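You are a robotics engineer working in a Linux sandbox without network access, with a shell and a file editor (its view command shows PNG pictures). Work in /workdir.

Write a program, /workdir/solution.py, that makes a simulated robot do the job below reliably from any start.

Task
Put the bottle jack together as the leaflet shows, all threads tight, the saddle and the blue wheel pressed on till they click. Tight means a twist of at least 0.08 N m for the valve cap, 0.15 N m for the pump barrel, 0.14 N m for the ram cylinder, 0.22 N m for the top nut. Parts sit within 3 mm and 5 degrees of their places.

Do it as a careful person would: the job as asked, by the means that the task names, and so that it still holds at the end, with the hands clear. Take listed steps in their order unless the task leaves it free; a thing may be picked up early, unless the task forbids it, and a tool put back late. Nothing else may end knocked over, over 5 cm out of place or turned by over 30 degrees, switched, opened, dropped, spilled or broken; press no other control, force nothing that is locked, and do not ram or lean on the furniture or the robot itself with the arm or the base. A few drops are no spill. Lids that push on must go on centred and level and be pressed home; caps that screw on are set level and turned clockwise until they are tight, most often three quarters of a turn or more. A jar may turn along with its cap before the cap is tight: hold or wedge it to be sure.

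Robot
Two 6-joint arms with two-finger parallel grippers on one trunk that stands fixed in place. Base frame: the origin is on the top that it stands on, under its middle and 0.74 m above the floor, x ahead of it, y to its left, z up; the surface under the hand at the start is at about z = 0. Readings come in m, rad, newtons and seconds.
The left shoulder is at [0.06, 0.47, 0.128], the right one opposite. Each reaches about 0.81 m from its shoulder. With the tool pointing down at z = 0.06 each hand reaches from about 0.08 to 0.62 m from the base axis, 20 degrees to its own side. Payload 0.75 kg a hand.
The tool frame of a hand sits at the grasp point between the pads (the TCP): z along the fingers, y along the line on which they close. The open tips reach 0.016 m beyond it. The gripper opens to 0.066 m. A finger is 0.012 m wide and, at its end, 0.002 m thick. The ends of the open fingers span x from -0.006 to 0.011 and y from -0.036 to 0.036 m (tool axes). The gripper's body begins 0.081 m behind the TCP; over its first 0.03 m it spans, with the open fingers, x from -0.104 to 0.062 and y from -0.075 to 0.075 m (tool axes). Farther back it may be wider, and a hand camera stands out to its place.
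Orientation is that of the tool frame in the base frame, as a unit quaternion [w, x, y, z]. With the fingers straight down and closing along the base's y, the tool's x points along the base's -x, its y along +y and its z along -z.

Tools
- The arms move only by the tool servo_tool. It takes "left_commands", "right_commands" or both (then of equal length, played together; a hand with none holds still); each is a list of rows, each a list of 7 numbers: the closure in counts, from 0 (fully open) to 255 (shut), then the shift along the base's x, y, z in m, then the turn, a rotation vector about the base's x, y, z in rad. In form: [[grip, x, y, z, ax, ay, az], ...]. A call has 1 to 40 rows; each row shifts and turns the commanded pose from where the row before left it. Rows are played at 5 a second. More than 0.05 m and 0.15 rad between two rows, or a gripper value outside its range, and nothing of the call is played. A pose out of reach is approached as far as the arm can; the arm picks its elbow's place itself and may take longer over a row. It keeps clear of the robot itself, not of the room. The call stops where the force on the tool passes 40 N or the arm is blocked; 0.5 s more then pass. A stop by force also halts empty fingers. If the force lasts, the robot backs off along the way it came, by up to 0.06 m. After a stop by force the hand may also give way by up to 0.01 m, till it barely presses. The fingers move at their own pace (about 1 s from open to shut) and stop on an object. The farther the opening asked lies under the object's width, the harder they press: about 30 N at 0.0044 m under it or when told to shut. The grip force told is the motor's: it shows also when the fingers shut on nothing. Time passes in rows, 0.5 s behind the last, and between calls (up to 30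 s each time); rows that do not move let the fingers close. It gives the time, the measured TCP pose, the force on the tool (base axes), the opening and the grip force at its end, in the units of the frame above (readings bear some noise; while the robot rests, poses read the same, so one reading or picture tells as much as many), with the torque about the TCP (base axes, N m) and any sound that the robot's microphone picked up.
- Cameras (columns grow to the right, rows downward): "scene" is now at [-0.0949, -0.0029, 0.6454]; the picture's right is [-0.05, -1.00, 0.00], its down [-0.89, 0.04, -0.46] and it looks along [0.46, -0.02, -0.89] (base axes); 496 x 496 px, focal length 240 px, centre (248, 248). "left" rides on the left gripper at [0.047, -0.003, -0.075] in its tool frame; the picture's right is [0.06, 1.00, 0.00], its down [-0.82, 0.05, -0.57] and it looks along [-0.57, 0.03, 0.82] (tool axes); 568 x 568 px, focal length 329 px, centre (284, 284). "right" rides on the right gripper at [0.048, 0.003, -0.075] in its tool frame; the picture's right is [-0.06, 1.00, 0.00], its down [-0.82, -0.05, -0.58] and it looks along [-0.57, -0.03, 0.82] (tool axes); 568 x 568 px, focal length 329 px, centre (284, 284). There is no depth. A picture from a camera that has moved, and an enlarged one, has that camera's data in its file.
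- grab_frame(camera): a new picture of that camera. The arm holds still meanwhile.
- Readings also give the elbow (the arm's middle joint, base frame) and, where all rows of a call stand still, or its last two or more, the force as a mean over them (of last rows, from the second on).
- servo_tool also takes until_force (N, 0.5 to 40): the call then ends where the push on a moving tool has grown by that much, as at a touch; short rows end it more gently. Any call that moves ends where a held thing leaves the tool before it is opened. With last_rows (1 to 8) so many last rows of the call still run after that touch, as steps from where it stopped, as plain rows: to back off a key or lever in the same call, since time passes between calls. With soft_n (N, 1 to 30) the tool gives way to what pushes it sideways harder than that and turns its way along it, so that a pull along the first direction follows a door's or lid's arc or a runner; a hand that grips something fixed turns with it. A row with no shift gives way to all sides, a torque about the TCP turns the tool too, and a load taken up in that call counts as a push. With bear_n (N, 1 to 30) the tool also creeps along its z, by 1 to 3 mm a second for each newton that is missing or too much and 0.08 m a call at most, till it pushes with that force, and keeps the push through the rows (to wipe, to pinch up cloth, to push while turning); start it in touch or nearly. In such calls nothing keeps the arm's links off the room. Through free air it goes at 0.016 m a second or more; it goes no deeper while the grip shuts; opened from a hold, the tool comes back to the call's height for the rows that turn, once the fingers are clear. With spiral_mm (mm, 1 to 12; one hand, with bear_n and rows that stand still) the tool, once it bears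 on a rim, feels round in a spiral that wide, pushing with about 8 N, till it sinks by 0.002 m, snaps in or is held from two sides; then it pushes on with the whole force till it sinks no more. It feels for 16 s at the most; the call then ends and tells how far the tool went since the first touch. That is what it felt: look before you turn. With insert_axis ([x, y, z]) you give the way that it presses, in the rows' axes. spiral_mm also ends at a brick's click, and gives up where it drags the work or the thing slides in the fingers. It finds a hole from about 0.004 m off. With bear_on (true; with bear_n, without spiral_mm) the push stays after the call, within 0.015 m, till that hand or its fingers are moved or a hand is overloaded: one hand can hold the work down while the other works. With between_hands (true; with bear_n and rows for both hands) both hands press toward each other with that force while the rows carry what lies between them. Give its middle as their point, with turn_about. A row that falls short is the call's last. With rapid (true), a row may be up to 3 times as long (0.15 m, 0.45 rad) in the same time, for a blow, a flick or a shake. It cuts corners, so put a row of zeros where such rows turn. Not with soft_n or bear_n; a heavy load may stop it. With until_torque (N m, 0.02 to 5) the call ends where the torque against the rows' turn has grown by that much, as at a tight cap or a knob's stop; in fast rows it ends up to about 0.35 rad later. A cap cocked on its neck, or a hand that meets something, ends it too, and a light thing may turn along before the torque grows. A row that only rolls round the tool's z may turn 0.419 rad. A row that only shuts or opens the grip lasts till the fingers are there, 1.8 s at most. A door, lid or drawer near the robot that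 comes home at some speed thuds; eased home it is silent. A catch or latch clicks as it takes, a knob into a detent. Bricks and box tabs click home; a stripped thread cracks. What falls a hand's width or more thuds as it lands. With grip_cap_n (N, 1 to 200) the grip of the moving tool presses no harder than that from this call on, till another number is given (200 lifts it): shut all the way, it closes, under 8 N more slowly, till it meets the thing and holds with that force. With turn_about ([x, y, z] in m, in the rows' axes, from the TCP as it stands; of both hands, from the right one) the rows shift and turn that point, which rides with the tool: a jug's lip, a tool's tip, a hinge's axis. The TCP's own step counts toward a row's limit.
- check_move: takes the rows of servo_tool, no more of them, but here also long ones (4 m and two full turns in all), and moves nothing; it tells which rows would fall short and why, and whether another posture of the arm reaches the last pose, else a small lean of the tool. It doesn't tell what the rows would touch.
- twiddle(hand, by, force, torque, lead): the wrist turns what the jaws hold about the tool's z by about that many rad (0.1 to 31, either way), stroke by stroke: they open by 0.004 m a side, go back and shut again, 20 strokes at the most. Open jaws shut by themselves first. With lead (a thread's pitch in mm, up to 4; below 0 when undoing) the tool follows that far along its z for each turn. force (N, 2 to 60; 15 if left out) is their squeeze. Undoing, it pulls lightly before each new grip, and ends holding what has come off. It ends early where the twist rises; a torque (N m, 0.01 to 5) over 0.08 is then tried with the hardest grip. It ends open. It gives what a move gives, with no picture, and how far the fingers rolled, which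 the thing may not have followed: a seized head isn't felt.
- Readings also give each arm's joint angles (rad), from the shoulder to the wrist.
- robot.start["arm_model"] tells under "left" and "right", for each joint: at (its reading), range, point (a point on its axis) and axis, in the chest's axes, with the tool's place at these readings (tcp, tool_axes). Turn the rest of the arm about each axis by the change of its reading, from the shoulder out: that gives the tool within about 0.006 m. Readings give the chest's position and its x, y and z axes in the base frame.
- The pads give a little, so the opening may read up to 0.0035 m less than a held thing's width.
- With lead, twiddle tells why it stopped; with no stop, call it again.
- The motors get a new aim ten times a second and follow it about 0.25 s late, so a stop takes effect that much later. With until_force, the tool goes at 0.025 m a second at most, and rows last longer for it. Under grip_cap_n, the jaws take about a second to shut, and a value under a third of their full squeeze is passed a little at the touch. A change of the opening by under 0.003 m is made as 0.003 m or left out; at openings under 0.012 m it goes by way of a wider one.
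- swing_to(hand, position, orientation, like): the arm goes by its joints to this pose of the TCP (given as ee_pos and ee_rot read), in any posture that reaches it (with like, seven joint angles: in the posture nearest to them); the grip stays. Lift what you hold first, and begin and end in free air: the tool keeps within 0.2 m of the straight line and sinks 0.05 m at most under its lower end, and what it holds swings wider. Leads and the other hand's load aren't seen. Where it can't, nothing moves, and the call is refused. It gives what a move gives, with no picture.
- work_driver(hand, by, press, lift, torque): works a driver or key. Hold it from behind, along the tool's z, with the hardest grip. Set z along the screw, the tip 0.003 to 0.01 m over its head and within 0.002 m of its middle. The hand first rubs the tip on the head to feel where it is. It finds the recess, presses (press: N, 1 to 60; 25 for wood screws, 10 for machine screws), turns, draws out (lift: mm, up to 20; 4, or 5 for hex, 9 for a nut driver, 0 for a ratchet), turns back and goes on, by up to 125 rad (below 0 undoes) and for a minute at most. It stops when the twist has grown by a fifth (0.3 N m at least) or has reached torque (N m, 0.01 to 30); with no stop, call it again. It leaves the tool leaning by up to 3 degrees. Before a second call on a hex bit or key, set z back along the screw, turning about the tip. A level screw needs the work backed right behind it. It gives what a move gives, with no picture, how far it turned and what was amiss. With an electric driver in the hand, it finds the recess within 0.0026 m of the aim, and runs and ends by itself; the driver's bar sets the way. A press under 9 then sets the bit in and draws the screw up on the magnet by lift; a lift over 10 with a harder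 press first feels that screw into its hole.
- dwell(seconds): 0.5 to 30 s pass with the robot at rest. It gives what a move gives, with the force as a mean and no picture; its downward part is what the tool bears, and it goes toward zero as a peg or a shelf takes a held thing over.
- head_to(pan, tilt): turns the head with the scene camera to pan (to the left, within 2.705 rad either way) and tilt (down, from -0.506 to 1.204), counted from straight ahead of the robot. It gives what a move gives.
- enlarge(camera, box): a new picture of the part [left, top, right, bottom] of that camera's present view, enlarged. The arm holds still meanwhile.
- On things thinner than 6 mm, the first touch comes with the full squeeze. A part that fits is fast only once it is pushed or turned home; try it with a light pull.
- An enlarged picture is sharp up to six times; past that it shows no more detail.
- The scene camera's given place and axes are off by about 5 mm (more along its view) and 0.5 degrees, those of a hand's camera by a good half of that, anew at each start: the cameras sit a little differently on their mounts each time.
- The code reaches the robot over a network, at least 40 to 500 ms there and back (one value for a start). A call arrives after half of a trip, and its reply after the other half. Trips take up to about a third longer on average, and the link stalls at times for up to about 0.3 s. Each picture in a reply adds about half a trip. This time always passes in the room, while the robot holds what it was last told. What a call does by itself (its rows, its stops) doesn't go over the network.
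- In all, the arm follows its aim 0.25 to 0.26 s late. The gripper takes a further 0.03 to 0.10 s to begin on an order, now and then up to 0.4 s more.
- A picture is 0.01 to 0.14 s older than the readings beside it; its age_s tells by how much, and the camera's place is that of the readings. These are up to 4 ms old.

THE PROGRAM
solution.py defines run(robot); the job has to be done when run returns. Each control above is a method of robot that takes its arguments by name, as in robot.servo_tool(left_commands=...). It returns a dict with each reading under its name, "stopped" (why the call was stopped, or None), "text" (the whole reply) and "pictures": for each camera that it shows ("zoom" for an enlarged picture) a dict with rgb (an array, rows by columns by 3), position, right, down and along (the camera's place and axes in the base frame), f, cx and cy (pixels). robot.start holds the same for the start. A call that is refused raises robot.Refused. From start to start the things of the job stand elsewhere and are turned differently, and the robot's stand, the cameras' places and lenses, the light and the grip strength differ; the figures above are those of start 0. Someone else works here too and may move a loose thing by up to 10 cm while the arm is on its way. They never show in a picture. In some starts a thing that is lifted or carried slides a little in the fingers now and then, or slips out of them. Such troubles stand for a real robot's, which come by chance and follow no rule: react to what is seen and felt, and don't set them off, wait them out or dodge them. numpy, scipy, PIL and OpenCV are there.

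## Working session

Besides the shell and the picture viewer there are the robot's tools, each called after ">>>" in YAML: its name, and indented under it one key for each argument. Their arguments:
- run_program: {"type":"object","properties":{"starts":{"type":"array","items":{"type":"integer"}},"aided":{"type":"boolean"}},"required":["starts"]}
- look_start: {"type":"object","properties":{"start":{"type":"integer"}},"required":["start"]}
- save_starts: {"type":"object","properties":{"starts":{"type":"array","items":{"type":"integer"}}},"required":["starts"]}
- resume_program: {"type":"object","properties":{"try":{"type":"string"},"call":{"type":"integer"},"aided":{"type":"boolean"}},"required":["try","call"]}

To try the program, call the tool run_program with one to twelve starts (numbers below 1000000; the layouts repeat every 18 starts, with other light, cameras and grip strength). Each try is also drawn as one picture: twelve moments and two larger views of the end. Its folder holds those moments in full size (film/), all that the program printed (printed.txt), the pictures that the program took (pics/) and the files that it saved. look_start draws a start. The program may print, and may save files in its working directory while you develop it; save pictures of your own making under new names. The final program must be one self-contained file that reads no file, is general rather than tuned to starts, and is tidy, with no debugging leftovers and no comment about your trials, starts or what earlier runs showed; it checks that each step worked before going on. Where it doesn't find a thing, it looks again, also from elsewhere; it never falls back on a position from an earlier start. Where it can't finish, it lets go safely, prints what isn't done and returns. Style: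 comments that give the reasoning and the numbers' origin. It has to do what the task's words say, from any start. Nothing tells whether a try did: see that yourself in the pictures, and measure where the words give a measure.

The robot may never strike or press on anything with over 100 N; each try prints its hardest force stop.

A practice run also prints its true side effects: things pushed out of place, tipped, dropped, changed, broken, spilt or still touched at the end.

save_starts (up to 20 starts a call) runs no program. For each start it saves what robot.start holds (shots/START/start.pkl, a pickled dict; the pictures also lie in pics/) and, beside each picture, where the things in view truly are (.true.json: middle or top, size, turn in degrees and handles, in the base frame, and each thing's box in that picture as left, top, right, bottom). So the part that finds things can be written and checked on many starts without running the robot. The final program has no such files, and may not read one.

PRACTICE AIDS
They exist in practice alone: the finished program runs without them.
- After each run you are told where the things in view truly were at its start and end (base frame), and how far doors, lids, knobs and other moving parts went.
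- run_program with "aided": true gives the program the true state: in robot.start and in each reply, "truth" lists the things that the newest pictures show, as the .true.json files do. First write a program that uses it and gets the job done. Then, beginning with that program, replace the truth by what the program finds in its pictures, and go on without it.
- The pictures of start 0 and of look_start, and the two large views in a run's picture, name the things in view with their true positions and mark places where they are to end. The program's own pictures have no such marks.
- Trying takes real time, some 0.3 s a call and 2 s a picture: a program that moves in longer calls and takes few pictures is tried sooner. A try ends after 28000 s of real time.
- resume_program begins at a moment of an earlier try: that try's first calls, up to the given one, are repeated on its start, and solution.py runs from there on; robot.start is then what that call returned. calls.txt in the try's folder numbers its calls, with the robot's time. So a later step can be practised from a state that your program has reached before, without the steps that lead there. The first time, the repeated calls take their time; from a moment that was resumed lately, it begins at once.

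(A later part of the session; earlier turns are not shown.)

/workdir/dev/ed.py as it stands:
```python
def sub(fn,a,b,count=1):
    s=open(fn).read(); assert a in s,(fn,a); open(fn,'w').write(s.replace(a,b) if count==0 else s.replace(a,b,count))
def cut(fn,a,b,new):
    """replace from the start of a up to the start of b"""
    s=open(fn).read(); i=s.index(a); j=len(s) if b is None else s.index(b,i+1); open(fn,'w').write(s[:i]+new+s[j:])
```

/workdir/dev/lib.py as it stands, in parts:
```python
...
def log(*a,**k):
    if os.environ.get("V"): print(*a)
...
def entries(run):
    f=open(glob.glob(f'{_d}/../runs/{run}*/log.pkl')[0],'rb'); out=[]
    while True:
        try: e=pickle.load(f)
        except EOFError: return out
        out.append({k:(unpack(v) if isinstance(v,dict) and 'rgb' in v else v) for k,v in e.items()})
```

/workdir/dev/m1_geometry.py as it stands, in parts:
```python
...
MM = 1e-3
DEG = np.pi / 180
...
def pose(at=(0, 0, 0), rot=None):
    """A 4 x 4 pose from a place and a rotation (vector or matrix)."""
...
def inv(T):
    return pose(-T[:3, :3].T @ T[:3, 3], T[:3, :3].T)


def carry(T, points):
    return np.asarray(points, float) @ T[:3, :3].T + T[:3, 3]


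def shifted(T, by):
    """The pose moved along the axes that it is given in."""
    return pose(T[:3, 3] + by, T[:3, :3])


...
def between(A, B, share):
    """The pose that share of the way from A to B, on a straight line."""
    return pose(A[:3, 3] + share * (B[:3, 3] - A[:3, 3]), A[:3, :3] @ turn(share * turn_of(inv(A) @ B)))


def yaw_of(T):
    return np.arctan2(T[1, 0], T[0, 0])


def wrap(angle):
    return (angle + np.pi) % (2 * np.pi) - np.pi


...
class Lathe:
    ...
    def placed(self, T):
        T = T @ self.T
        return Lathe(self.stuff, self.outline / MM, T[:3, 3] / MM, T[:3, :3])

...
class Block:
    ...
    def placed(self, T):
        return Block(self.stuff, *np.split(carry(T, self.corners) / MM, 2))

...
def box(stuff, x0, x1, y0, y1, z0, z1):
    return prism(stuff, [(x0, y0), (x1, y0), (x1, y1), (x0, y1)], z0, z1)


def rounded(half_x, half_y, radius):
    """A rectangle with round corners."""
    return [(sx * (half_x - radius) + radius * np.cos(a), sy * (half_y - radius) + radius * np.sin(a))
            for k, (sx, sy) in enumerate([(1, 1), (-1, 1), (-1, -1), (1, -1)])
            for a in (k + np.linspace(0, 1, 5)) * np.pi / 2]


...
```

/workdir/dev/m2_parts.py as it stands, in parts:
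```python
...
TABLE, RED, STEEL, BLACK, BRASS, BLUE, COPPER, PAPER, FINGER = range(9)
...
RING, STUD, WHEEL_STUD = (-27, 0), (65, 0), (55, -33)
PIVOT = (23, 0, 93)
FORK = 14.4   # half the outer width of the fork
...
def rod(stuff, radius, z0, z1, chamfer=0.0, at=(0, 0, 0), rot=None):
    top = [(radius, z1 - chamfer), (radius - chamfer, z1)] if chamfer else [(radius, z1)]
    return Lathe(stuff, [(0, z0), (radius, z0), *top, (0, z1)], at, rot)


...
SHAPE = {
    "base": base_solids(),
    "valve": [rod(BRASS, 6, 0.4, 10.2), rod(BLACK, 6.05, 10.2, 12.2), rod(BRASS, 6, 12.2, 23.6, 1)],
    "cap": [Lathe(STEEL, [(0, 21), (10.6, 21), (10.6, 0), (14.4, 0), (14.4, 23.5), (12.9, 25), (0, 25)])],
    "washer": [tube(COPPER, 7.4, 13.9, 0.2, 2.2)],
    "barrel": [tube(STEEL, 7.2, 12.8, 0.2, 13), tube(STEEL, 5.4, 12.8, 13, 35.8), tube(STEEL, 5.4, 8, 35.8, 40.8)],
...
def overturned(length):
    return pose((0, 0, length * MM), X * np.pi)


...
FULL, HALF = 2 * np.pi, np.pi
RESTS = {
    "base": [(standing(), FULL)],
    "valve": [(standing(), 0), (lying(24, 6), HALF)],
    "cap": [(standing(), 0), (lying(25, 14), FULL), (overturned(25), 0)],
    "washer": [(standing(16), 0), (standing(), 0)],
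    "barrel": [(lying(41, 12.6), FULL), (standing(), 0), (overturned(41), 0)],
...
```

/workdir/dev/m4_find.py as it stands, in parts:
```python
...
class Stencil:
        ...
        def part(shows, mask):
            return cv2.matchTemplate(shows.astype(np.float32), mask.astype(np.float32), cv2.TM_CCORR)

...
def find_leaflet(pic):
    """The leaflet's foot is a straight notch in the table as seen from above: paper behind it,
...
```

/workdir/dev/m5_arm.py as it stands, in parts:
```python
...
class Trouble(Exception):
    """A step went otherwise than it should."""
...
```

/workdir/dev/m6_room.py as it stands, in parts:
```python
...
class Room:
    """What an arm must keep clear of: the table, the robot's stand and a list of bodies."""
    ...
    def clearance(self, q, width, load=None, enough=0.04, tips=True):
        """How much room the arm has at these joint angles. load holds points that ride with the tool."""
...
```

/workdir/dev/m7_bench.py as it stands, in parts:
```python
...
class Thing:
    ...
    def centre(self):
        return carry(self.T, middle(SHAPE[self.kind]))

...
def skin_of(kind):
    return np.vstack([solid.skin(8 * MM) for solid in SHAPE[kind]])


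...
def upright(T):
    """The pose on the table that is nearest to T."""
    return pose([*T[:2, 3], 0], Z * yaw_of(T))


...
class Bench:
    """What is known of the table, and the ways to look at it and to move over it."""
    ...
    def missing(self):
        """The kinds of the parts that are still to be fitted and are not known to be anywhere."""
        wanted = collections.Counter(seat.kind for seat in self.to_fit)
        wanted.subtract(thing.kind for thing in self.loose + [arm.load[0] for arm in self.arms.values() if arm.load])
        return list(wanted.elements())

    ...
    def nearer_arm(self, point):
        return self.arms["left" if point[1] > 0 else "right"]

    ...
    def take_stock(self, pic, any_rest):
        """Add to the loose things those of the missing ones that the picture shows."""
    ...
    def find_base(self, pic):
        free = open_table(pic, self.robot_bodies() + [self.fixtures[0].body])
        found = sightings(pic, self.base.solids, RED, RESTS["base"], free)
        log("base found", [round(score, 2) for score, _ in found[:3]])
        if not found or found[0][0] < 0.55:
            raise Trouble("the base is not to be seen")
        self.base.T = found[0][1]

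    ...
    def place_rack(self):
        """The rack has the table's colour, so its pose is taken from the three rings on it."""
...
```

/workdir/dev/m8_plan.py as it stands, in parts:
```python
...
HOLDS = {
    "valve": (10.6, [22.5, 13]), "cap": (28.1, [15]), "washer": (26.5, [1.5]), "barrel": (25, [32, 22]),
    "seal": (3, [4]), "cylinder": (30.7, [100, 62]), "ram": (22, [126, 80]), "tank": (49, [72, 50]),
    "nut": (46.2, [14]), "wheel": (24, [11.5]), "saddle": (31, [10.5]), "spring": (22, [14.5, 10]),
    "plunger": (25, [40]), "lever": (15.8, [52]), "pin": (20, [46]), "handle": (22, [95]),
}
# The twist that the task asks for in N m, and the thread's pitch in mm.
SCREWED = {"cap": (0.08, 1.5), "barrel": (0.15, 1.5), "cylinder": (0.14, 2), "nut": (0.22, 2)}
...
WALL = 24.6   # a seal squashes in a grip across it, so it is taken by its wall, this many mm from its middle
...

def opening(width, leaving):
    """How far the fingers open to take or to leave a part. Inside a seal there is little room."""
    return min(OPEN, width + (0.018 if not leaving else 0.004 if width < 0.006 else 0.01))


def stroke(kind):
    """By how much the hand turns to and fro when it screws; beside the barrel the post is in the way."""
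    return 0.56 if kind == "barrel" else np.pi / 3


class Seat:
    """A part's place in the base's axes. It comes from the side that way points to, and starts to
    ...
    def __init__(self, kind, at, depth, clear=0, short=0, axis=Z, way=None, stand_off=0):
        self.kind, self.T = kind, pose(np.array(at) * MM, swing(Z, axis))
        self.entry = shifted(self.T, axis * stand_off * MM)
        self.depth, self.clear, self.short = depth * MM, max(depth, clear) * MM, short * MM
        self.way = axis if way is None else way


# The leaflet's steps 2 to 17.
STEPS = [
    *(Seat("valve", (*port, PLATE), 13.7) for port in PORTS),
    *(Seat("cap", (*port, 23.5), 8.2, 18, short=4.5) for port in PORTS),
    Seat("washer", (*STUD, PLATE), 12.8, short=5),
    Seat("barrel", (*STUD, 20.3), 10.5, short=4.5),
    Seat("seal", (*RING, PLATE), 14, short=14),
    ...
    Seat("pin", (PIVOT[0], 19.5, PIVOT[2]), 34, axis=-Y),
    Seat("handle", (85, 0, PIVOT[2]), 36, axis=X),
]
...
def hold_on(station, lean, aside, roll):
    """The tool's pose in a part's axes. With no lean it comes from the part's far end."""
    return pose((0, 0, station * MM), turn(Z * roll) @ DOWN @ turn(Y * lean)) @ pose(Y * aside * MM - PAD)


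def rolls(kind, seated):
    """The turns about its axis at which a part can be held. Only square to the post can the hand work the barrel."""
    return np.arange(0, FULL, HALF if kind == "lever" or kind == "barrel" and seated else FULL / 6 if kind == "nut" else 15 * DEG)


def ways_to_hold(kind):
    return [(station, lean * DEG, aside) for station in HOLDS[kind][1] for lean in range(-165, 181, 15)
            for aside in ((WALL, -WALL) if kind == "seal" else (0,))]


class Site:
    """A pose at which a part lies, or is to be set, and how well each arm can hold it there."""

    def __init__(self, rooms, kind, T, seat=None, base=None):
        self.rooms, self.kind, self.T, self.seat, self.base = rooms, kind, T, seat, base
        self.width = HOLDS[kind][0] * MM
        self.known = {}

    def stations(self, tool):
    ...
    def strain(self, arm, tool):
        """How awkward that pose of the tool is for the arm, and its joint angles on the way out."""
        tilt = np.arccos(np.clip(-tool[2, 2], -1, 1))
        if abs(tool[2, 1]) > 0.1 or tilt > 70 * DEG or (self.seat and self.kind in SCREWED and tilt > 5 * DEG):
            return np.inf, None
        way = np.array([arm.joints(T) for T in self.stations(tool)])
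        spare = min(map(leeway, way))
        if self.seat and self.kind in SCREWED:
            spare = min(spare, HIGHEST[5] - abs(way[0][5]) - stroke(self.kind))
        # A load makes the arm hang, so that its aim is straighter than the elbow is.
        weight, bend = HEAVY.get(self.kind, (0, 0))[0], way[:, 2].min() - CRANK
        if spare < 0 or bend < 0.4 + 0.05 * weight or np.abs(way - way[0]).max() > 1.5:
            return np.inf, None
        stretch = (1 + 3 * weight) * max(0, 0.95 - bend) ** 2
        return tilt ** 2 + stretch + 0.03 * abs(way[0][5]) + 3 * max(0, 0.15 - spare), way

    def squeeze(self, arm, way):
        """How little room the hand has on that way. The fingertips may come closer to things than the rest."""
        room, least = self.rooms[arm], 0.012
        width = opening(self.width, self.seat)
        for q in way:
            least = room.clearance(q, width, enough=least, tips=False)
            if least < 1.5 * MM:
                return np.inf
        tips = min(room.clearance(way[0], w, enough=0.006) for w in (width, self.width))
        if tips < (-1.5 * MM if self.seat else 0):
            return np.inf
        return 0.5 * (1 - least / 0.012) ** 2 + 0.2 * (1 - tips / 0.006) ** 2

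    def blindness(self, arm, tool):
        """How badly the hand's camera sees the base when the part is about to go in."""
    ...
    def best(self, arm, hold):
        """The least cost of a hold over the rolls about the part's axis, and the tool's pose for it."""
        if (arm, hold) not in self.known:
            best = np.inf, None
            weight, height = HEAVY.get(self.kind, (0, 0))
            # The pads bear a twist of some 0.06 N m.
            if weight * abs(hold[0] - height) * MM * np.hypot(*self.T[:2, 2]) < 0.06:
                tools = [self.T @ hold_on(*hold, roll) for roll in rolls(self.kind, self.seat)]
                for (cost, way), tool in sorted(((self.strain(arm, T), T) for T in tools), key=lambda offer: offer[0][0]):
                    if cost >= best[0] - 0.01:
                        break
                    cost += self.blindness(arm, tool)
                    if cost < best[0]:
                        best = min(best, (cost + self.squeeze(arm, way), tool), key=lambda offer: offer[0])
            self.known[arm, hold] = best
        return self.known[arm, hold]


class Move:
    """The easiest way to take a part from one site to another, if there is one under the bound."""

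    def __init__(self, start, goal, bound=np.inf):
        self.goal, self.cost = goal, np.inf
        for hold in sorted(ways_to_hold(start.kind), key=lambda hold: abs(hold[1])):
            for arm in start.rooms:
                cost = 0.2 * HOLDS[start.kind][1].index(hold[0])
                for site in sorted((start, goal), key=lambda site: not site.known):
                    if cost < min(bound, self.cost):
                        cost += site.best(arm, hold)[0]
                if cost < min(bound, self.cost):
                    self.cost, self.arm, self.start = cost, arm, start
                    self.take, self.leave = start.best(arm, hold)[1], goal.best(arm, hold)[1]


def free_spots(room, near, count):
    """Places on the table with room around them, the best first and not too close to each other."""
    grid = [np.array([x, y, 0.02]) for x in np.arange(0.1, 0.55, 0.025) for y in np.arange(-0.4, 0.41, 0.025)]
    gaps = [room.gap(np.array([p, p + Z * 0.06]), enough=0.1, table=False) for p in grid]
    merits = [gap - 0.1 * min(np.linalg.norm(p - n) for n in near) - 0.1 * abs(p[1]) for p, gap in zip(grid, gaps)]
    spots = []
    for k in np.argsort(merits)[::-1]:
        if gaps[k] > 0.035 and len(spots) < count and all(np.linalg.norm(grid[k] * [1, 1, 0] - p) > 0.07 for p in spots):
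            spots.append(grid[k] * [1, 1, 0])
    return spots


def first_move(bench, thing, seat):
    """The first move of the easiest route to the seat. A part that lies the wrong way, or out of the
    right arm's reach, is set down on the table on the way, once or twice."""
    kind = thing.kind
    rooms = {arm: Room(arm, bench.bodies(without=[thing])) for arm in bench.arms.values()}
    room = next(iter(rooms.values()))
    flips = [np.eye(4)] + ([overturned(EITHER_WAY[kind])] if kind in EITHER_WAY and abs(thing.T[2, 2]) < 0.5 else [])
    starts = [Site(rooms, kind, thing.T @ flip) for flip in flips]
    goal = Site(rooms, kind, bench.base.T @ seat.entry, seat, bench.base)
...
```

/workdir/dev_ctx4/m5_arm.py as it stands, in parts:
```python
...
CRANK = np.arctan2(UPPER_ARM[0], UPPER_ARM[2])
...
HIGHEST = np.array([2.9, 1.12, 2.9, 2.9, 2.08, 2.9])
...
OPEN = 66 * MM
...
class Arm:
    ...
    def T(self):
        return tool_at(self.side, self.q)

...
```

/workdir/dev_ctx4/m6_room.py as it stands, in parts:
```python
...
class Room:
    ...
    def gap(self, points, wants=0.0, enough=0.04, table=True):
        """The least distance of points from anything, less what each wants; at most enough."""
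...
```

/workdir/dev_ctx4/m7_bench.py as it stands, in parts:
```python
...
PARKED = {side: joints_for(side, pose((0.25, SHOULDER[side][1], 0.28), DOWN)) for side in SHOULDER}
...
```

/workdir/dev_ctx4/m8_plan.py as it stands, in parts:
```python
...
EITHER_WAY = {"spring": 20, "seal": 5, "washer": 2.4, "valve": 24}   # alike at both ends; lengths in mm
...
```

```bash
cd /workdir/dev; cat lib.py t_sv5.py t_plan.py x_common.py ed.py; ls ../runs | tail -30; ls ../runs/040_start20 ../runs/040_start20/film | head -50
```

```text
import glob,os,pickle,sys,time
from PIL import Image, ImageDraw
_d=os.path.dirname(os.path.abspath(__file__))
def source(): return ''.join(open(f).read() for f in sorted(glob.glob(_d+'/m[0-9]*.py')))
for _f in sorted(glob.glob(_d+'/m[0-9]*.py')): exec(compile(open(_f).read(),_f,'exec'))
np.set_printoptions(precision=2,suppress=True,linewidth=170)
def overlay(pic,bodies,scale=1,cols=((0,255,0),(0,255,255),(255,0,255),(255,255,0)),gain=1.4,others=()):
    im=np.clip(pic.rgb*gain,0,255).astype(np.uint8)
    im=cv2.resize(im,None,fx=scale,fy=scale,interpolation=cv2.INTER_CUBIC)
    for i,(s,T) in enumerate(bodies):
        o=Outline(pic,s,T,[b for j,b in enumerate(bodies) if j!=i]+list(others))
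        for p in pic.pixels(carry(T,o.points)):
            q=np.rint((p+.5)*scale-.5).astype(int); im[max(q[1],0):q[1]+1+(scale>=2),max(q[0],0):q[0]+1+(scale>=2)]=cols[i%len(cols)]
    return im
def sheet(ims,n,fn='/tmp/a.png',labels=None):
    h=max(i.shape[0] for i in ims); w=max(i.shape[1] for i in ims)
    W=Image.new('RGB',(w*n,h*((len(ims)+n-1)//n)))
    for k,i in enumerate(ims):
        im=Image.fromarray(np.ascontiguousarray(i))
        if labels: ImageDraw.Draw(im).text((3,3),str(labels[k]),fill=(255,255,255))
        W.paste(im,(w*(k%n),h*(k//n)))
    W.save(fn)
exec(open(_d+'/devhead.py').read())
def log(*a,**k):
    if os.environ.get("V"): print(*a)
def unpack(d):
    T=d['T']; p=Picture(dict(rgb=d['rgb'],f=d['f'],cx=d['centre'][0]+.5,cy=d['centre'][1]+.5,right=T[:3,0],down=T[:3,1],along=T[:3,2],position=T[:3,3])); p.read=d['read']; return p
def entries(run):
    f=open(glob.glob(f'{_d}/../runs/{run}*/log.pkl')[0],'rb'); out=[]
    while True:
        try: e=pickle.load(f)
        except EOFError: return out
        out.append({k:(unpack(v) if isinstance(v,dict) and 'rgb' in v else v) for k,v in e.items()})
from lib import *
NAMES={'jack base':'base','check valve':'valve','valve cap':'cap','copper washer':'washer','pump barrel':'barrel','tank seal':'seal','ram cylinder':'cylinder','jack ram':'ram','oil tank':'tank','top nut':'nut','jack saddle':'saddle','return spring':'spring','pump plunger':'plunger','pump lever':'lever','pivot pin':'pin','jack handle':'handle'}
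class R: start=pickle.load(open(f'../shots/3/start.pkl','rb'))
def log(*a,**k): pass
for d in sorted(glob.glob('../runs/040_*'))[int(sys.argv[1])::2]:
    E=entries(os.path.basename(d)); e=E[0]; b=Bench(R); t0=time.time()
    for a in b.arms.values(): a.read=PARKED[a.side]
    b.fixtures=[Thing('leaflet',find_leaflet(e['whole']))]; b.find_base(e['close']); b.take_stock(e['close'],len(sys.argv)>2); b.place_rack()
    bad=[]
    for t in E[-1]['truth'][1:]:
        k=NAMES.get(t['name'],'wheel'); c=[np.linalg.norm((x.centre-t['centre'])[:2])*1e3 for x in b.loose if x.kind==k]
        if c and min(c)>18: bad.append(k)
    odd=[t.kind for t in b.loose if abs(t.T[2,2]-RESTS[t.kind][0][0][2,2])>.1 or abs(t.T[2,3]-RESTS[t.kind][0][0][2,3])>.003]
    print(d[-2:],round(time.time()-t0),'missing',b.missing(),'bad',bad,'odd',odd,'low',[(t.kind,round(float(t.score),2)) for t in b.loose if t.score<.78],'gone',[t.kind for t in b.loose+[b.base] if not b.still_there(e['close'],t)],len(b.fixtures),flush=True)
from lib import *
class R: start=pickle.load(open(f'../shots/3/start.pkl','rb'))
b=restore(Bench,R,'../runs/014_start3/state_1.pkl')
for t in b.loose+b.fixtures+[b.base]: t.fitted=[]
for seat in STEPS[2:]:
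    t=[t for t in b.loose if t.kind==seat.kind][0]
    while True:
        t0=time.time(); m=first_move(b,t,seat)
        print(seat.kind,round(m.cost,2),m.arm.side,'tilts',[round(np.arccos(-T[2,2]-1e-9*np.sign(-T[2,2]))/DEG) for T in (m.take,m.leave)],'to',m.goal.T[:3,3],m.goal.T[2,2].round(1),round(time.time()-t0,1))
        if m.goal.seat: break
        t.T=m.goal.T
    b.loose.remove(t); b.base.fitted+=[s.placed(seat.T) for s in t.solids]
def sub(fn,a,b,count=1):
    s=open(fn).read(); assert a in s,(fn,a); open(fn,'w').write(s.replace(a,b) if count==0 else s.replace(a,b,count))
def cut(fn,a,b,new):
    """replace from the start of a up to the start of b"""
    s=open(fn).read(); i=s.index(a); j=len(s) if b is None else s.index(b,i+1); open(fn,'w').write(s[:i]+new+s[j:])
025_start3
026_start3
027_start3
028_start3
029_start3
030_start3
031_start3
032_start3
033_start3
034_start3
035_start3
036_start3
037_start3
038_start3
039_start0
039_start1
039_start2
039_start3
040_start20
040_start22
040_start23
040_start24
040_start26
040_start27
040_start28
040_start29
040_start31
040_start33
040_start34
040_start35
../runs/040_start20:
calls.pkl
calls.txt
film
film.png
log.pkl
log.txt
pics
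printed.txt
replies.txt
solution.py
state_cal.pkl

../runs/040_start20/film:
00_0s.png
01_9s.png
02_14s.png
03_29s.png
04_48s.png
05_54s.png
06_71s.png
07_77s.png
08_93s.png
09_99s.png
10_113s.png
11_113s.png
```

```bash
cd /workdir/dev; cat > /tmp/e1.py <<'EOF'
from ed import *
f='m8_plan.py'
sub(f,'''    "plunger": (25, [40]), "lever": (15.8, [52]), "pin": (20, [46]), "handle": (22, [95]),
}
''','''    "plunger": (25, [40]), "lever": (15.8, [52]), "pin": (20, [46]), "handle": (22, [95]), "base": (2 * FORK, [40]),
}
RINGS = ("washer", "seal")
FLUSH = 7   # the place at which a ring is taken from the bare table: the fingertips are level with its underside
''')
cut(f,'def opening(','def stroke(','''def opening(width):
    """How far the fingers open to leave a part. Inside a seal there is little room."""
    return min(OPEN, width + (0.004 if width < 0.006 else 0.01))


''')
sub(f,'''        self.way = axis if way is None else way
''','''        self.way = axis if way is None else way
        self.solids = [solid.placed(self.T) for solid in SHAPE[kind]]
''')
sub(f,'Seat("handle", (85, 0, PIVOT[2]), 36, axis=X)','Seat("handle", (83, 0, PIVOT[2]), 38, axis=X)')
cut(f,'def ways_to_hold(','class Site:','''def ways_to_hold(kind, T):
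    """The holds on a part that lies at T, each with what it costs to take a lesser place on the part."""
    stations = [FLUSH] if kind in RINGS and T[2, 3] < 0.01 else HOLDS[kind][1]
    return [((station, lean * DEG, aside), 0.2 * rank) for lean in sorted(range(-165, 181, 15), key=abs)
            for rank, station in enumerate(stations) for aside in ((WALL, -WALL) if kind == "seal" else (0,))]


''')
sub(f,'''        spare = min(map(leeway, way))
        if self.seat and self.kind in SCREWED:
            spare = min(spare, HIGHEST[5] - abs(way[0][5]) - stroke(self.kind))
''','''        if self.seat and self.kind in SCREWED:
            way = np.vstack([way, way[0] + np.outer([-0.5, 0.5], np.eye(6)[5]) * stroke(self.kind)])
        spare = min(map(leeway, way))
''')
sub(f,'''        width = opening(self.width, self.seat)
''','''        width = opening(self.width) if self.seat else min(OPEN, self.width + 0.008)
''')
sub(f,'room.clearance(way[0], w, enough=0.006)','room.clearance(way[0], w, enough=0.008)')
sub(f,'0.2 * (1 - tips / 0.006) ** 2','0.25 * (1 - tips / 0.008) ** 2')
cut(f,'''            self.known[arm, hold] = best
        return''',None,'''            self.known[arm, hold] = best
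        return self.known[arm, hold]

    def workable(self, bound=np.inf):
        return any(self.best(arm, hold)[0] + extra < bound for hold, extra in ways_to_hold(self.kind, self.T) for arm in self.rooms)


class Move:
    """The easiest way to take a part from one site to another, if there is one under the bound."""

    def __init__(self, start, goal, bound=np.inf):
        self.start, self.goal, self.cost = start, goal, np.inf
        for (hold, cost), arm in itertools.product(ways_to_hold(start.kind, start.T), start.rooms):
            for site in sorted((start, goal), key=lambda site: not site.known):
                if cost < min(bound, self.cost):
                    cost += site.best(arm, hold)[0]
            if cost < min(bound, self.cost):
                self.cost, self.arm, self.hold = cost, arm, hold
                self.take, self.leave = start.best(arm, hold)[1], goal.best(arm, hold)[1]


def cheapest(moves):
    return min(moves, key=lambda move: move.cost)


def rooms_of(bench, bodies):
    return {arm: Room(arm, bodies) for arm in bench.arms.values()}


def sites_of(rooms, thing):
    """A loose thing's site; two, if it lies and either end may go first."""
    flips = [overturned(EITHER_WAY[thing.kind])] if thing.either_way and abs(thing.T[2, 2]) < 0.5 else []
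    return [Site(rooms, thing.kind, thing.T @ flip) for flip in [np.eye(4), *flips]]


def seat_site(rooms, seat, base):
    return Site(rooms, seat.kind, base.T @ seat.entry, seat, base)


def stages(rooms, kind, near, lift=0.0):
    """Sites on the table at which a part can be set down: at eight spots with room around them, near to given points."""
    room = next(iter(rooms.values()))
    grid = [np.array([x, y, 0]) for x in np.arange(0.1, 0.55, 0.025) for y in np.arange(-0.4, 0.41, 0.025)]
    gaps = [room.gap(p + np.outer([0.02, 0.08], Z), enough=0.1, table=False) for p in grid]
    merits = [gap - 0.1 * min(np.linalg.norm(p - n) for n in near) - 0.1 * abs(p[1]) for p, gap in zip(grid, gaps)]
    spots = []
    for k in np.argsort(merits)[::-1]:
        if gaps[k] > 0.035 and len(spots) < 8 and all(np.linalg.norm(grid[k] - p) > 0.07 for p in spots):
            spots.append(grid[k])
    rests = [rest for rest, _ in RESTS[kind] if rest[2, 2] > -0.5 and carry(rest, skin_of(kind))[:, 2].min() < 5 * MM]
    poses = [pose(spot + Z * lift, Z * yaw) @ rest for spot in spots for rest in rests
             for yaw in (np.arange(0, FULL, 45 * DEG) if abs(rest[2, 2]) < 0.5 else [0])]
    return [Site(rooms, kind, T) for T in poses if room.gap(carry(T, skin_of(kind)), table=False) > 0.02]


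def first_move(bench, thing, seat):
    """The first move of the easiest route to the seat. A part that lies the wrong way, or out of
    reach of the arm that can fit it, is set down on the table on the way, once or twice."""
    rooms = rooms_of(bench, bench.bodies(without=[thing]))
    starts, goal = sites_of(rooms, thing), seat_site(rooms, seat, bench.base)
    best = cheapest(Move(start, goal) for start in starts)
    least, stop = best.cost, 1.5   # a stop on the way costs as much as a tool that leans by 70 degrees
    if least < stop + 0.5:
        return best
    reached, leading = [], []
    for stage in sorted(stages(rooms, thing.kind, [thing.centre, bench.base.centre]), key=lambda stage: -stage.T[2, 2]):
        if least < np.inf and stage.T[2, 2] < 0.5 < goal.T[2, 2]:
            break
        first = cheapest(Move(start, stage, least - stop) for start in starts)
        last = Move(stage, goal, least - stop)
        reached, leading = reached + [first], leading + [last]
        if first.cost + stop + last.cost < least:
            best, least = first, first.cost + stop + last.cost
    if least < np.inf:
        return best
    for first, last in sorted(itertools.product(reached, leading), key=lambda pair: pair[0].cost + pair[1].cost):
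        if first.cost + last.cost < np.inf and Move(first.goal, last.start).cost < np.inf:
            return first
    raise Trouble("there is no way to bring the %s to its place" % thing.kind)


def blocker(bench, thing, seat):
    """The loose part, if any, that keeps the hands from a thing or from its seat."""
    for where in [thing.centre] + ([carry(bench.base.T, seat.T[:3, 3])] if seat else []):
        near = sorted((t for t in bench.loose if t is not thing), key=lambda t: np.linalg.norm((t.centre - where)[:2]))
        for count in range(min(len(near), 6) + 1):
            rooms = rooms_of(bench, bench.bodies(without=[thing, *near[:count]]))
            sites = sites_of(rooms, thing) if np.array_equal(where, thing.centre) else [seat_site(rooms, seat, bench.base)]
            if any(site.workable() for site in sites):
                if count:
                    return near[count - 1]
                break
    return None


def move_aside(bench, thing, places):
    """The move that takes a thing out of the way, and a hand's width from the base at each of its places."""
    bodies = bench.bodies(without=[thing])
    spots = stages(rooms_of(bench, bodies + [([box(RED, -110, 110, -70, 70, 0, 60)], B) for B in places]
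                            + [([rod(RED, 50, 0, 60)], upright(thing.T))]), thing.kind, [thing.centre])
    rooms = rooms_of(bench, bodies)
    starts, best = sites_of(rooms, thing), None
    for spot in spots:
        move = cheapest(Move(start, Site(rooms, thing.kind, spot.T), best.cost if best else np.inf) for start in starts)
        if move.cost < np.inf:
            best = move
    if best is None:
        raise Trouble("the %s is in the way and can't be moved" % thing.kind)
    return best


# ---------------------------------------------------------------- where the base is to stand

def handle_room(bench, B):
    """How much room the handle has on its way into a base at B."""
    seat = STEPS[-1]
    axis = carry(B @ seat.T, np.outer(np.linspace(0.02, 0.165 + seat.clear + 0.024, 12), Z))
    return Room(bench.arms["left"], [thing.body for thing in bench.fixtures]).gap(axis, 0.012)


def suits(bench, B, bound):
    """Whether all steps that are left can be done on a base at B, none with a cost over the bound.
    Rings can't be handed over, as they are hard to take from the bare table."""
    if handle_room(bench, B) < 0.008:
        return False
    base = Thing("base", B)
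    rings = [thing for thing in bench.loose if thing.kind in RINGS and thing.T[2, 3] > 0.01]
    for n, seat in reversed(list(enumerate(bench.to_fit))):
        base.fitted = bench.base.fitted + [solid for earlier in bench.to_fit[:n] for solid in earlier.solids]
        rooms = rooms_of(bench, [thing.body for thing in [base, *bench.fixtures]])
        site = seat_site(rooms, seat, base)
        if not site.workable(bound) or any(Move(Site(rooms, ring.kind, ring.T), site, bound).cost > bound
                                           for ring in rings if ring.kind == seat.kind):
            log("unsuited", seat.kind, B[:2, 3], yaw_of(B) / DEG)
            return False
    return True


class Slide:
    """The easiest way to slide the base to a goal, held low on its post. It is too heavy to be lifted."""

    def __init__(self, bench, goal):
        self.goal, self.cost = goal, np.inf
        self.places = [between(bench.base.T, goal, share) for share in np.linspace(0, 1, 7)]
        fixed = [thing.body for thing in bench.fixtures]
        sites = [Site(rooms_of(bench, fixed + [(bench.base.solids, B)]), "base", B) for B in self.places]
        for arm, lean, roll in itertools.product(bench.arms.values(), range(-45, 46, 15), range(0, 360, 90)):
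            hold = pose(X * 22 * MM) @ hold_on(HOLDS["base"][1][0], lean * DEG, 0, roll * DEG)
            strains, ways = zip(*(site.strain(arm, site.T @ hold) for site in sites))
            # Pulling takes the arm's strength as a load does, so it keeps its elbow bent.
            if max(strains) < np.inf and np.abs(np.diff([way[0] for way in ways], axis=0)).max() < 1:
                cost = max(strains) + 6 * max(0, 0.95 + CRANK - min(way[0][2] for way in ways)) ** 2
                if cost < self.cost:
                    cost += max(site.squeeze(arm, way) for site, way in zip(sites, ways))
                if cost < self.cost:
                    self.cost, self.arm, self.hold, self.ways = cost, arm, hold, ways

    def in_the_way(self, bench):
        """The loose things that the base or the hand would meet."""
        def meets_hand(thing):
            room = Room(self.arm, [thing.body])
            return any(room.clearance(q, 0.05, enough=0.008) < 0.008 for q in [*self.ways[0], *self.ways[-1], *(w[0] for w in self.ways)])

        return [thing for thing in bench.loose if swept(self.places, carry(thing.T, skin_of(thing.kind))).any() or meets_hand(thing)]


def swept(places, points):
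    """Which points come within 12 mm of the base's plate at one of its places."""
    return np.any([np.all(np.abs(carry(inv(B), points)[:, :2]) < [0.099, 0.059], axis=1) for B in places], axis=0)


def best_slide(bench):
    """The least slide after which the base suits all steps well, if there is one. The left arm has to reach the
    base's middle with a bent elbow, as the rings are on its side. A part that is in the way counts like 8 cm of sliding."""
    start, room = bench.base.T, Room(bench.arms["left"], [thing.body for thing in bench.fixtures])
    rack = next((thing.centre for thing in bench.loose if thing.kind in RINGS), start[:3, 3])
    shoulder = bench.nearer_arm(rack).shoulder[:3, 3]
    skins = [carry(thing.T, skin_of(thing.kind)[::3]) for thing in bench.loose]
    rim, offers = np.array([(x, y, 10) for x, y in rounded(87, 47, 12)] + [(x, y, 10) for x in (-40, 0, 40) for y in (-47, 47)]) * MM, []
    for dx, dy, yaw in itertools.product(np.arange(-0.2, 0.21, 0.025), np.arange(-0.2, 0.21, 0.025), np.arange(-90, 91, 15) * DEG):
        B = shifted(start, [dx, dy, 0]) @ pose(rot=Z * yaw)
        if 0.28 < np.linalg.norm((carry(B, [RING[0] * MM, 0, 0]) - shoulder)[:2]) < 0.475 and handle_room(bench, B) > 0.03:
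            places = [between(start, B, share) for share in np.linspace(0, 1, 5)]
            if room.gap(np.vstack([carry(place, rim) for place in places[1:]]), table=False) > 0.015:
                hits = np.add.reduceat(swept(places, np.vstack(skins)), np.cumsum([0] + [len(skin) for skin in skins[:-1]]))
                offers.append((np.hypot(dx, dy) + 0.08 * abs(yaw) + 0.08 * np.count_nonzero(hits), B))
    for _, B in sorted(offers, key=lambda offer: offer[0])[:60]:
        slide = Slide(bench, B)
        if slide.cost < np.inf and suits(bench, B, 1.2):
            return slide
    return None
''')
EOF
python3 /tmp/e1.py
cat > t_site.py <<'EOF'
from lib import *
NAMES={'jack base':'base','check valve':'valve','valve cap':'cap','copper washer':'washer','pump barrel':'barrel','tank seal':'seal','ram cylinder':'cylinder','jack ram':'ram','oil tank':'tank','top nut':'nut','jack saddle':'saddle','return spring':'spring','pump plunger':'plunger','pump lever':'lever','pivot pin':'pin','jack handle':'handle'}
class R: start=pickle.load(open(f'../shots/3/start.pkl','rb'))
def bench_of(d):
    fn='/tmp/bench_%s.pkl'%d[-2:]
    b=Bench(R)
    for a in b.arms.values(): a.read=PARKED[a.side]
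    if not os.path.exists(fn):
        E=entries(os.path.basename(d)); e=E[0]
        b.fixtures=[Thing('leaflet',find_leaflet(e['whole']))]; b.find_base(e['close']); b.take_stock(e['close'],False); b.place_rack()
        for k in b.missing():
            for t in E[-1]['truth']:
                if NAMES.get(t['name'])==k: b.loose.append(Thing(k,pose([*t['centre'][:2],0])))
        pickle.dump((b.base.T,[(t.kind,t.T) for t in b.loose],[(t.kind,t.T) for t in b.fixtures]),open(fn,'wb'))
    B,L,F=pickle.load(open(fn,'rb')); b.base.T=B; b.loose=[Thing(*x) for x in L]; b.fixtures=[Thing(*x) for x in F]
    return b
def step_costs(b,B):
    base=Thing('base',B); out=[]
    for n,seat in enumerate(b.to_fit):
        base.fitted=[s for e in b.to_fit[:n] for s in e.solids]
        rooms=rooms_of(b,[t.body for t in [base,*b.fixtures]]); site=seat_site(rooms,seat,base)
        if seat.kind in RINGS: c=max(Move(Site(rooms,r.kind,r.T),site).cost for r in b.loose if r.kind==seat.kind)
        else: c=min(site.best(a,h)[0]+x for h,x in ways_to_hold(seat.kind,site.T) for a in rooms)
        out.append('%s %.1f'%(seat.kind[:3],c))
    return ' '.join(out)
if __name__=='__main__':
  for d in sorted(glob.glob('../runs/040_*'))[int(sys.argv[1])::2]:
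    b=bench_of(d); t0=time.time()
    print(int(d[-2:])%18,'handle %.3f'%handle_room(b,b.base.T),step_costs(b,b.base.T),round(time.time()-t0),flush=True)
EOF
export OMP_NUM_THREADS=1; (python3 t_site.py 0 > /tmp/o0 2>&1 &  python3 t_site.py 1 > /tmp/o1 2>&1; wait); cat /tmp/o0 /tmp/o1
```

```text
Traceback (most recent call last):
  File "/workdir/dev/t_site.py", line 29, in <module>
    print(int(d[-2:])%18,'handle %.3f'%handle_room(b,b.base.T),step_costs(b,b.base.T),round(time.time()-t0),flush=True)
                                       ^^^^^^^^^^^
NameError: name 'handle_room' is not defined
Traceback (most recent call last):
  File "/workdir/dev/t_site.py", line 29, in <module>
    print(int(d[-2:])%18,'handle %.3f'%handle_room(b,b.base.T),step_costs(b,b.base.T),round(time.time()-t0),flush=True)
                                       ^^^^^^^^^^^
NameError: name 'handle_room' is not definedTraceback (most recent call last):
  File "/tmp/e1.py", line 1, in <module>
    from ed import *
ModuleNotFoundError: No module named 'ed'
```

```bash
cd /workdir/dev; export OMP_NUM_THREADS=1; ls -la /tmp/e1.py; grep -c "def handle_room" m8_plan.py; PYTHONPATH=. python3 /tmp/e1.py && (python3 t_site.py 0 > /tmp/o0 2>&1 &  python3 t_site.py 1 > /tmp/o1 2>&1; wait); cat /tmp/o0 /tmp/o1
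```

```text
-rw-r--r-- 1 agent agent 12842 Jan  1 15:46 /tmp/e1.py
0
2 handle -0.046 val 0.2 val 0.1 cap 0.1 cap 0.1 was 4.5 bar 1.2 sea 0.6 cyl 0.6 ram 0.8 tan 0.3 sea 0.7 nut 0.7 whe 0.2 sad 0.1 spr 0.3 plu 0.4 lev 0.9 pin 0.6 han 2.4 24
5 handle 0.021 val 0.1 val 0.1 cap 0.1 cap 0.1 was 1.6 bar inf sea 0.6 cyl 0.0 ram 0.4 tan 0.1 sea 0.6 nut 0.0 whe 0.2 sad 0.1 spr 0.7 plu 0.5 lev 0.5 pin 0.5 han 0.8 26
8 handle 0.007 val 0.2 val 0.1 cap 0.1 cap 0.1 was 0.7 bar 1.1 sea 0.5 cyl 0.0 ram 0.3 tan 0.1 sea 0.6 nut 0.0 whe 0.3 sad 0.1 spr 0.1 plu 0.3 lev 0.2 pin 0.5 han 0.6 27
10 handle 0.026 val 0.1 val 0.1 cap 0.1 cap 0.1 was 0.6 bar 1.1 sea 0.5 cyl 0.0 ram 0.4 tan 0.1 sea 0.5 nut 0.0 whe 0.5 sad 0.1 spr 0.2 plu 0.3 lev 0.3 pin 0.6 han 0.5 28
13 handle -0.055 val 0.2 val 0.1 cap 0.1 cap 0.1 was 0.7 bar 1.1 sea 0.5 cyl 0.0 ram 0.4 tan 0.1 sea 0.6 nut 0.0 whe 0.3 sad 0.1 spr 0.2 plu 0.3 lev 0.5 pin 0.6 han 1.6 26
16 handle -0.053 val 0.2 val 0.2 cap 0.1 cap 0.1 was 1.2 bar inf sea 0.7 cyl inf ram 1.1 tan 0.3 sea 0.8 nut inf whe 0.7 sad 0.2 spr 0.5 plu 0.8 lev inf pin 0.7 han inf 21
4 handle 0.040 val 0.1 val 0.2 cap 0.1 cap 0.1 was inf bar 1.4 sea 0.6 cyl 0.4 ram 0.7 tan 0.1 sea 0.6 nut 0.2 whe 0.2 sad 0.1 spr 0.2 plu 0.3 lev 0.3 pin 0.5 han 0.5 24
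6 handle 0.040 val 0.1 val 0.1 cap 0.1 cap 0.1 was 0.6 bar 1.2 sea inf cyl 0.1 ram 0.7 tan 0.1 sea 1.3 nut 0.1 whe 0.2 sad 0.1 spr 0.2 plu 0.3 lev 0.3 pin inf han 0.5 22
9 handle -0.049 val 0.1 val 0.2 cap 0.1 cap 0.1 was inf bar 1.5 sea 1.5 cyl 0.1 ram 0.7 tan 0.1 sea 2.1 nut 0.1 whe 0.2 sad 0.1 spr 0.8 plu 0.8 lev 0.7 pin 0.5 han inf 20
11 handle 0.040 val 0.1 val 0.2 cap 0.1 cap 0.1 was inf bar 1.5 sea 0.5 cyl 0.4 ram 0.7 tan 0.1 sea 0.6 nut 0.2 whe 0.2 sad 0.1 spr 0.2 plu 0.3 lev 0.3 pin 0.5 han 0.5 25
15 handle 0.040 val 0.3 val 0.9 cap inf cap inf was 0.7 bar 1.2 sea 0.8 cyl inf ram 1.2 tan 0.5 sea 0.9 nut inf whe 0.7 sad 0.4 spr 0.2 plu 0.3 lev 0.3 pin inf han 0.5 16
17 handle 0.040 val 0.1 val 0.2 cap 0.1 cap 0.1 was inf bar 1.1 sea 0.5 cyl 0.1 ram 0.7 tan 0.1 sea 0.6 nut 0.1 whe 0.2 sad 0.1 spr 0.2 plu 0.3 lev 0.3 pin 0.5 han 0.5 27
```

```bash
cd /workdir/dev; export OMP_NUM_THREADS=1; cat > t_why.py <<'EOF'
from t_site import *
def why(lay,n,arms=('left','right'),leans=None):
    d=[d for d in glob.glob('../runs/040_*') if int(d[-2:])%18==lay][0]; b=bench_of(d); seat=STEPS[n]
    base=Thing('base',b.base.T); base.fitted=[s for e in STEPS[:n] for s in e.solids]
    rooms=rooms_of(b,[t.body for t in [base,*b.fixtures]]); site=seat_site(rooms,seat,base)
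    print('==',lay,seat.kind,site.T[:3,3],[ (r.centre[:2]) for r in b.loose if r.kind==seat.kind])
    for side in arms:
        a=b.arms[side]; out=[]
        for h,x in ways_to_hold(seat.kind,site.T):
            if x>0 or h[2]<0: continue
            tools=[site.T@hold_on(*h,r) for r in rolls(seat.kind,seat)]
            S=[(site.strain(a,T),T) for T in tools]; ok=[(c,w,T) for (c,w),T in S if c<np.inf]
            if ok:
                c,w,T=min(ok,key=lambda o:o[0]); 
                s='%d:n%d %.1f b%.1f q%.1f best %.1f'%(round(h[1]/DEG),len(ok),c,site.blindness(a,T),site.squeeze(a,w),site.best(a,h)[0])
                if seat.kind in RINGS: s+=' rack '+'/'.join('%.1f'%Site(rooms,r.kind,r.T).best(a,h)[0] for r in b.loose if r.kind==seat.kind)
                out.append(s)
        print(' ',side,' | '.join(out))
if __name__=='__main__':
    why(17,4,['left']); why(4,4,['left']); why(5,5); why(6,6,['left']); why(6,17); why(15,17)
EOF
python3 t_why.py
```

```text
== 17 washer [ 0.36 -0.02  0.02] [array([0.45, 0.16])]
  left -15:n11 0.1 b1.0 qinf best inf rack 0.2 | 15:n10 0.1 b0.1 qinf best inf rack 0.2 | -30:n11 0.3 b0.9 qinf best inf rack 0.4 | 30:n10 0.3 b0.2 qinf best inf rack 0.4 | -45:n9 0.7 b1.3 qinf best inf rack 0.8 | 45:n9 0.7 b0.5 qinf best inf rack inf | -60:n10 1.2 b1.3 qinf best inf rack 1.7 | 60:n10 1.1 b1.0 qinf best inf rack inf
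== 4 washer [ 0.34 -0.05  0.02] [array([0.44, 0.19])]
  left -15:n10 0.1 b0.6 qinf best inf rack 0.2 | 15:n9 0.2 b0.2 qinf best inf rack 0.2 | -30:n11 0.3 b0.6 qinf best inf rack 0.4 | 30:n10 0.3 b0.3 qinf best inf rack 0.4 | -45:n9 0.7 b1.4 qinf best inf rack 0.8 | 45:n9 0.7 b0.4 qinf best inf rack inf | -60:n10 1.2 b1.1 qinf best inf rack 1.7 | 60:n10 1.1 b1.3 qinf best inf rack inf
== 5 barrel [0.11 0.02 0.02] [array([ 0.32, -0.19])]
  left 0:n2 0.0 b0.2 qinf best inf
  right 0:n2 0.0 b0.6 qinf best inf
== 6 seal [ 0.34 -0.07  0.02] [array([0.46, 0.21]), array([0.46, 0.29])]
  left -15:n7 0.1 b0.9 qinf best inf rack 0.2/0.2 | 15:n6 0.2 b0.0 qinf best inf rack 0.2/0.2 | -30:n10 0.3 b1.5 qinf best inf rack 0.5/0.5 | 30:n9 0.3 b0.0 qinf best inf rack 0.5/0.5 | -45:n8 0.7 b0.9 qinf best inf rack 1.0/1.0 | 45:n9 0.7 b0.1 qinf best inf rack 1.0/1.1 | -60:n9 1.2 b0.4 qinf best inf rack inf/inf | 60:n8 1.1 b0.6 qinf best inf rack inf/inf
== 6 pin [ 0.3  -0.03  0.09] [array([ 0.28, -0.37])]
  left -105:n1 0.6 b0.7 qinf best inf | 105:n1 0.6 b0.3 qinf best inf | -120:n1 0.5 b1.4 qinf best inf | 120:n1 0.4 b0.5 qinf best inf | -135:n1 0.7 b1.9 qinf best inf | 135:n1 0.7 b0.5 qinf best inf | -150:n1 1.2 b2.4 qinf best inf | 150:n1 1.2 b0.5 qinf best inf
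  right -105:n1 0.2 b0.5 qinf best inf | 105:n1 0.2 b0.3 qinf best inf | -120:n1 0.3 b1.0 qinf best inf | 120:n1 0.3 b0.4 qinf best inf | -135:n1 0.7 b1.7 qinf best inf | 135:n1 0.7 b0.5 qinf best inf | -150:n1 1.2 b2.4 qinf best inf | 150:n1 1.1 b0.5 qinf best inf
== 15 pin [0.45 0.12 0.09] [array([ 0.12, -0.29])]
  left -105:n1 0.2 b0.7 qinf best inf | 105:n1 0.2 b0.3 qinf best inf | -120:n1 0.3 b1.4 qinf best inf | 120:n1 0.3 b0.5 qinf best inf | -135:n1 0.7 b1.9 qinf best inf | 135:n1 0.7 b0.5 qinf best inf | -150:n1 1.2 b2.4 qinf best inf | 150:n1 1.1 b0.5 qinf best inf
  right 
```

```bash
cd /workdir/dev; export OMP_NUM_THREADS=1; python3 - <<'EOF'
from ed import *
sub('m8_plan.py','suits(bench, B, 1.2)','suits(bench, B, 1.35)')
EOF
cat > t_slide.py <<'EOF'
from t_site import *
import lib
U=[]
def lg(*a,**k): U.append(a[1][:3])
lib.log=lg
for d in sorted(glob.glob('../runs/040_*'))[int(sys.argv[1])::2]:
    b=bench_of(d); t0=time.time(); U.clear()
    ok=suits(b,b.base.T,1.7); t1=time.time(); s=None if ok else best_slide(b)
    print(int(d[-2:])%18,ok,round(t1-t0),round(time.time()-t1),dict(collections.Counter(U)),end=' ')
    if s: print('by',(s.goal-b.base.T)[:2,3],round(wrap(yaw_of(s.goal)-yaw_of(b.base.T))/DEG),s.arm.side,'cost %.2f'%s.cost,'tilt',round(np.arccos(np.clip(-s.hold[2,2],-1,1))/DEG),[t.kind for t in s.in_the_way(b)],end='')
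    print(flush=True)
EOF
(timeout 560 python3 t_slide.py 0 > /tmp/o0 2>&1 &  timeout 560 python3 t_slide.py 1 > /tmp/o1 2>&1; wait); cat /tmp/o0 /tmp/o1
```

```text
2 False 0 11 {} by [-0.1   0.05] 0 right cost 0.22 tilt 15 ['cap', 'cylinder']
5 False 7 10 {'bar': 1} by [-0.    0.05] 0 right cost 0.18 tilt 0 []
8 False 0 11 {} by [-0. -0.] -15 left cost 0.18 tilt 0 []
10 True 9 0 {} 
13 False 0 11 {'pin': 1} by [-0.    0.05] -60 left cost 0.19 tilt 0 []
16 False 0 17 {'was': 1} by [-0.12  0.02] -60 left cost 0.25 tilt 15 []
4 False 8 11 {'was': 1} by [-0.    0.05] 0 left cost 0.26 tilt 15 ['plunger']
6 False 0 26 {'pin': 1, 'bar': 2} by [-0.    0.15] -15 left cost 0.47 tilt 15 ['tank']
9 False 0 9 {} by [-0.2   0.12] -15 right cost 0.20 tilt 0 ['cap', 'valve', 'tank', 'cylinder', 'wheel']
11 False 8 11 {'was': 1} by [-0.    0.05] 0 left cost 0.25 tilt 15 []
15 False 0 27 {'pin': 4, 'bar': 2} by [-0.13  0.02] 75 left cost 0.27 tilt 0 ['valve', 'cylinder', 'tank', 'plunger']
17 False 8 10 {'was': 1} by [-0.    0.02] 0 left cost 0.27 tilt 15 []
```

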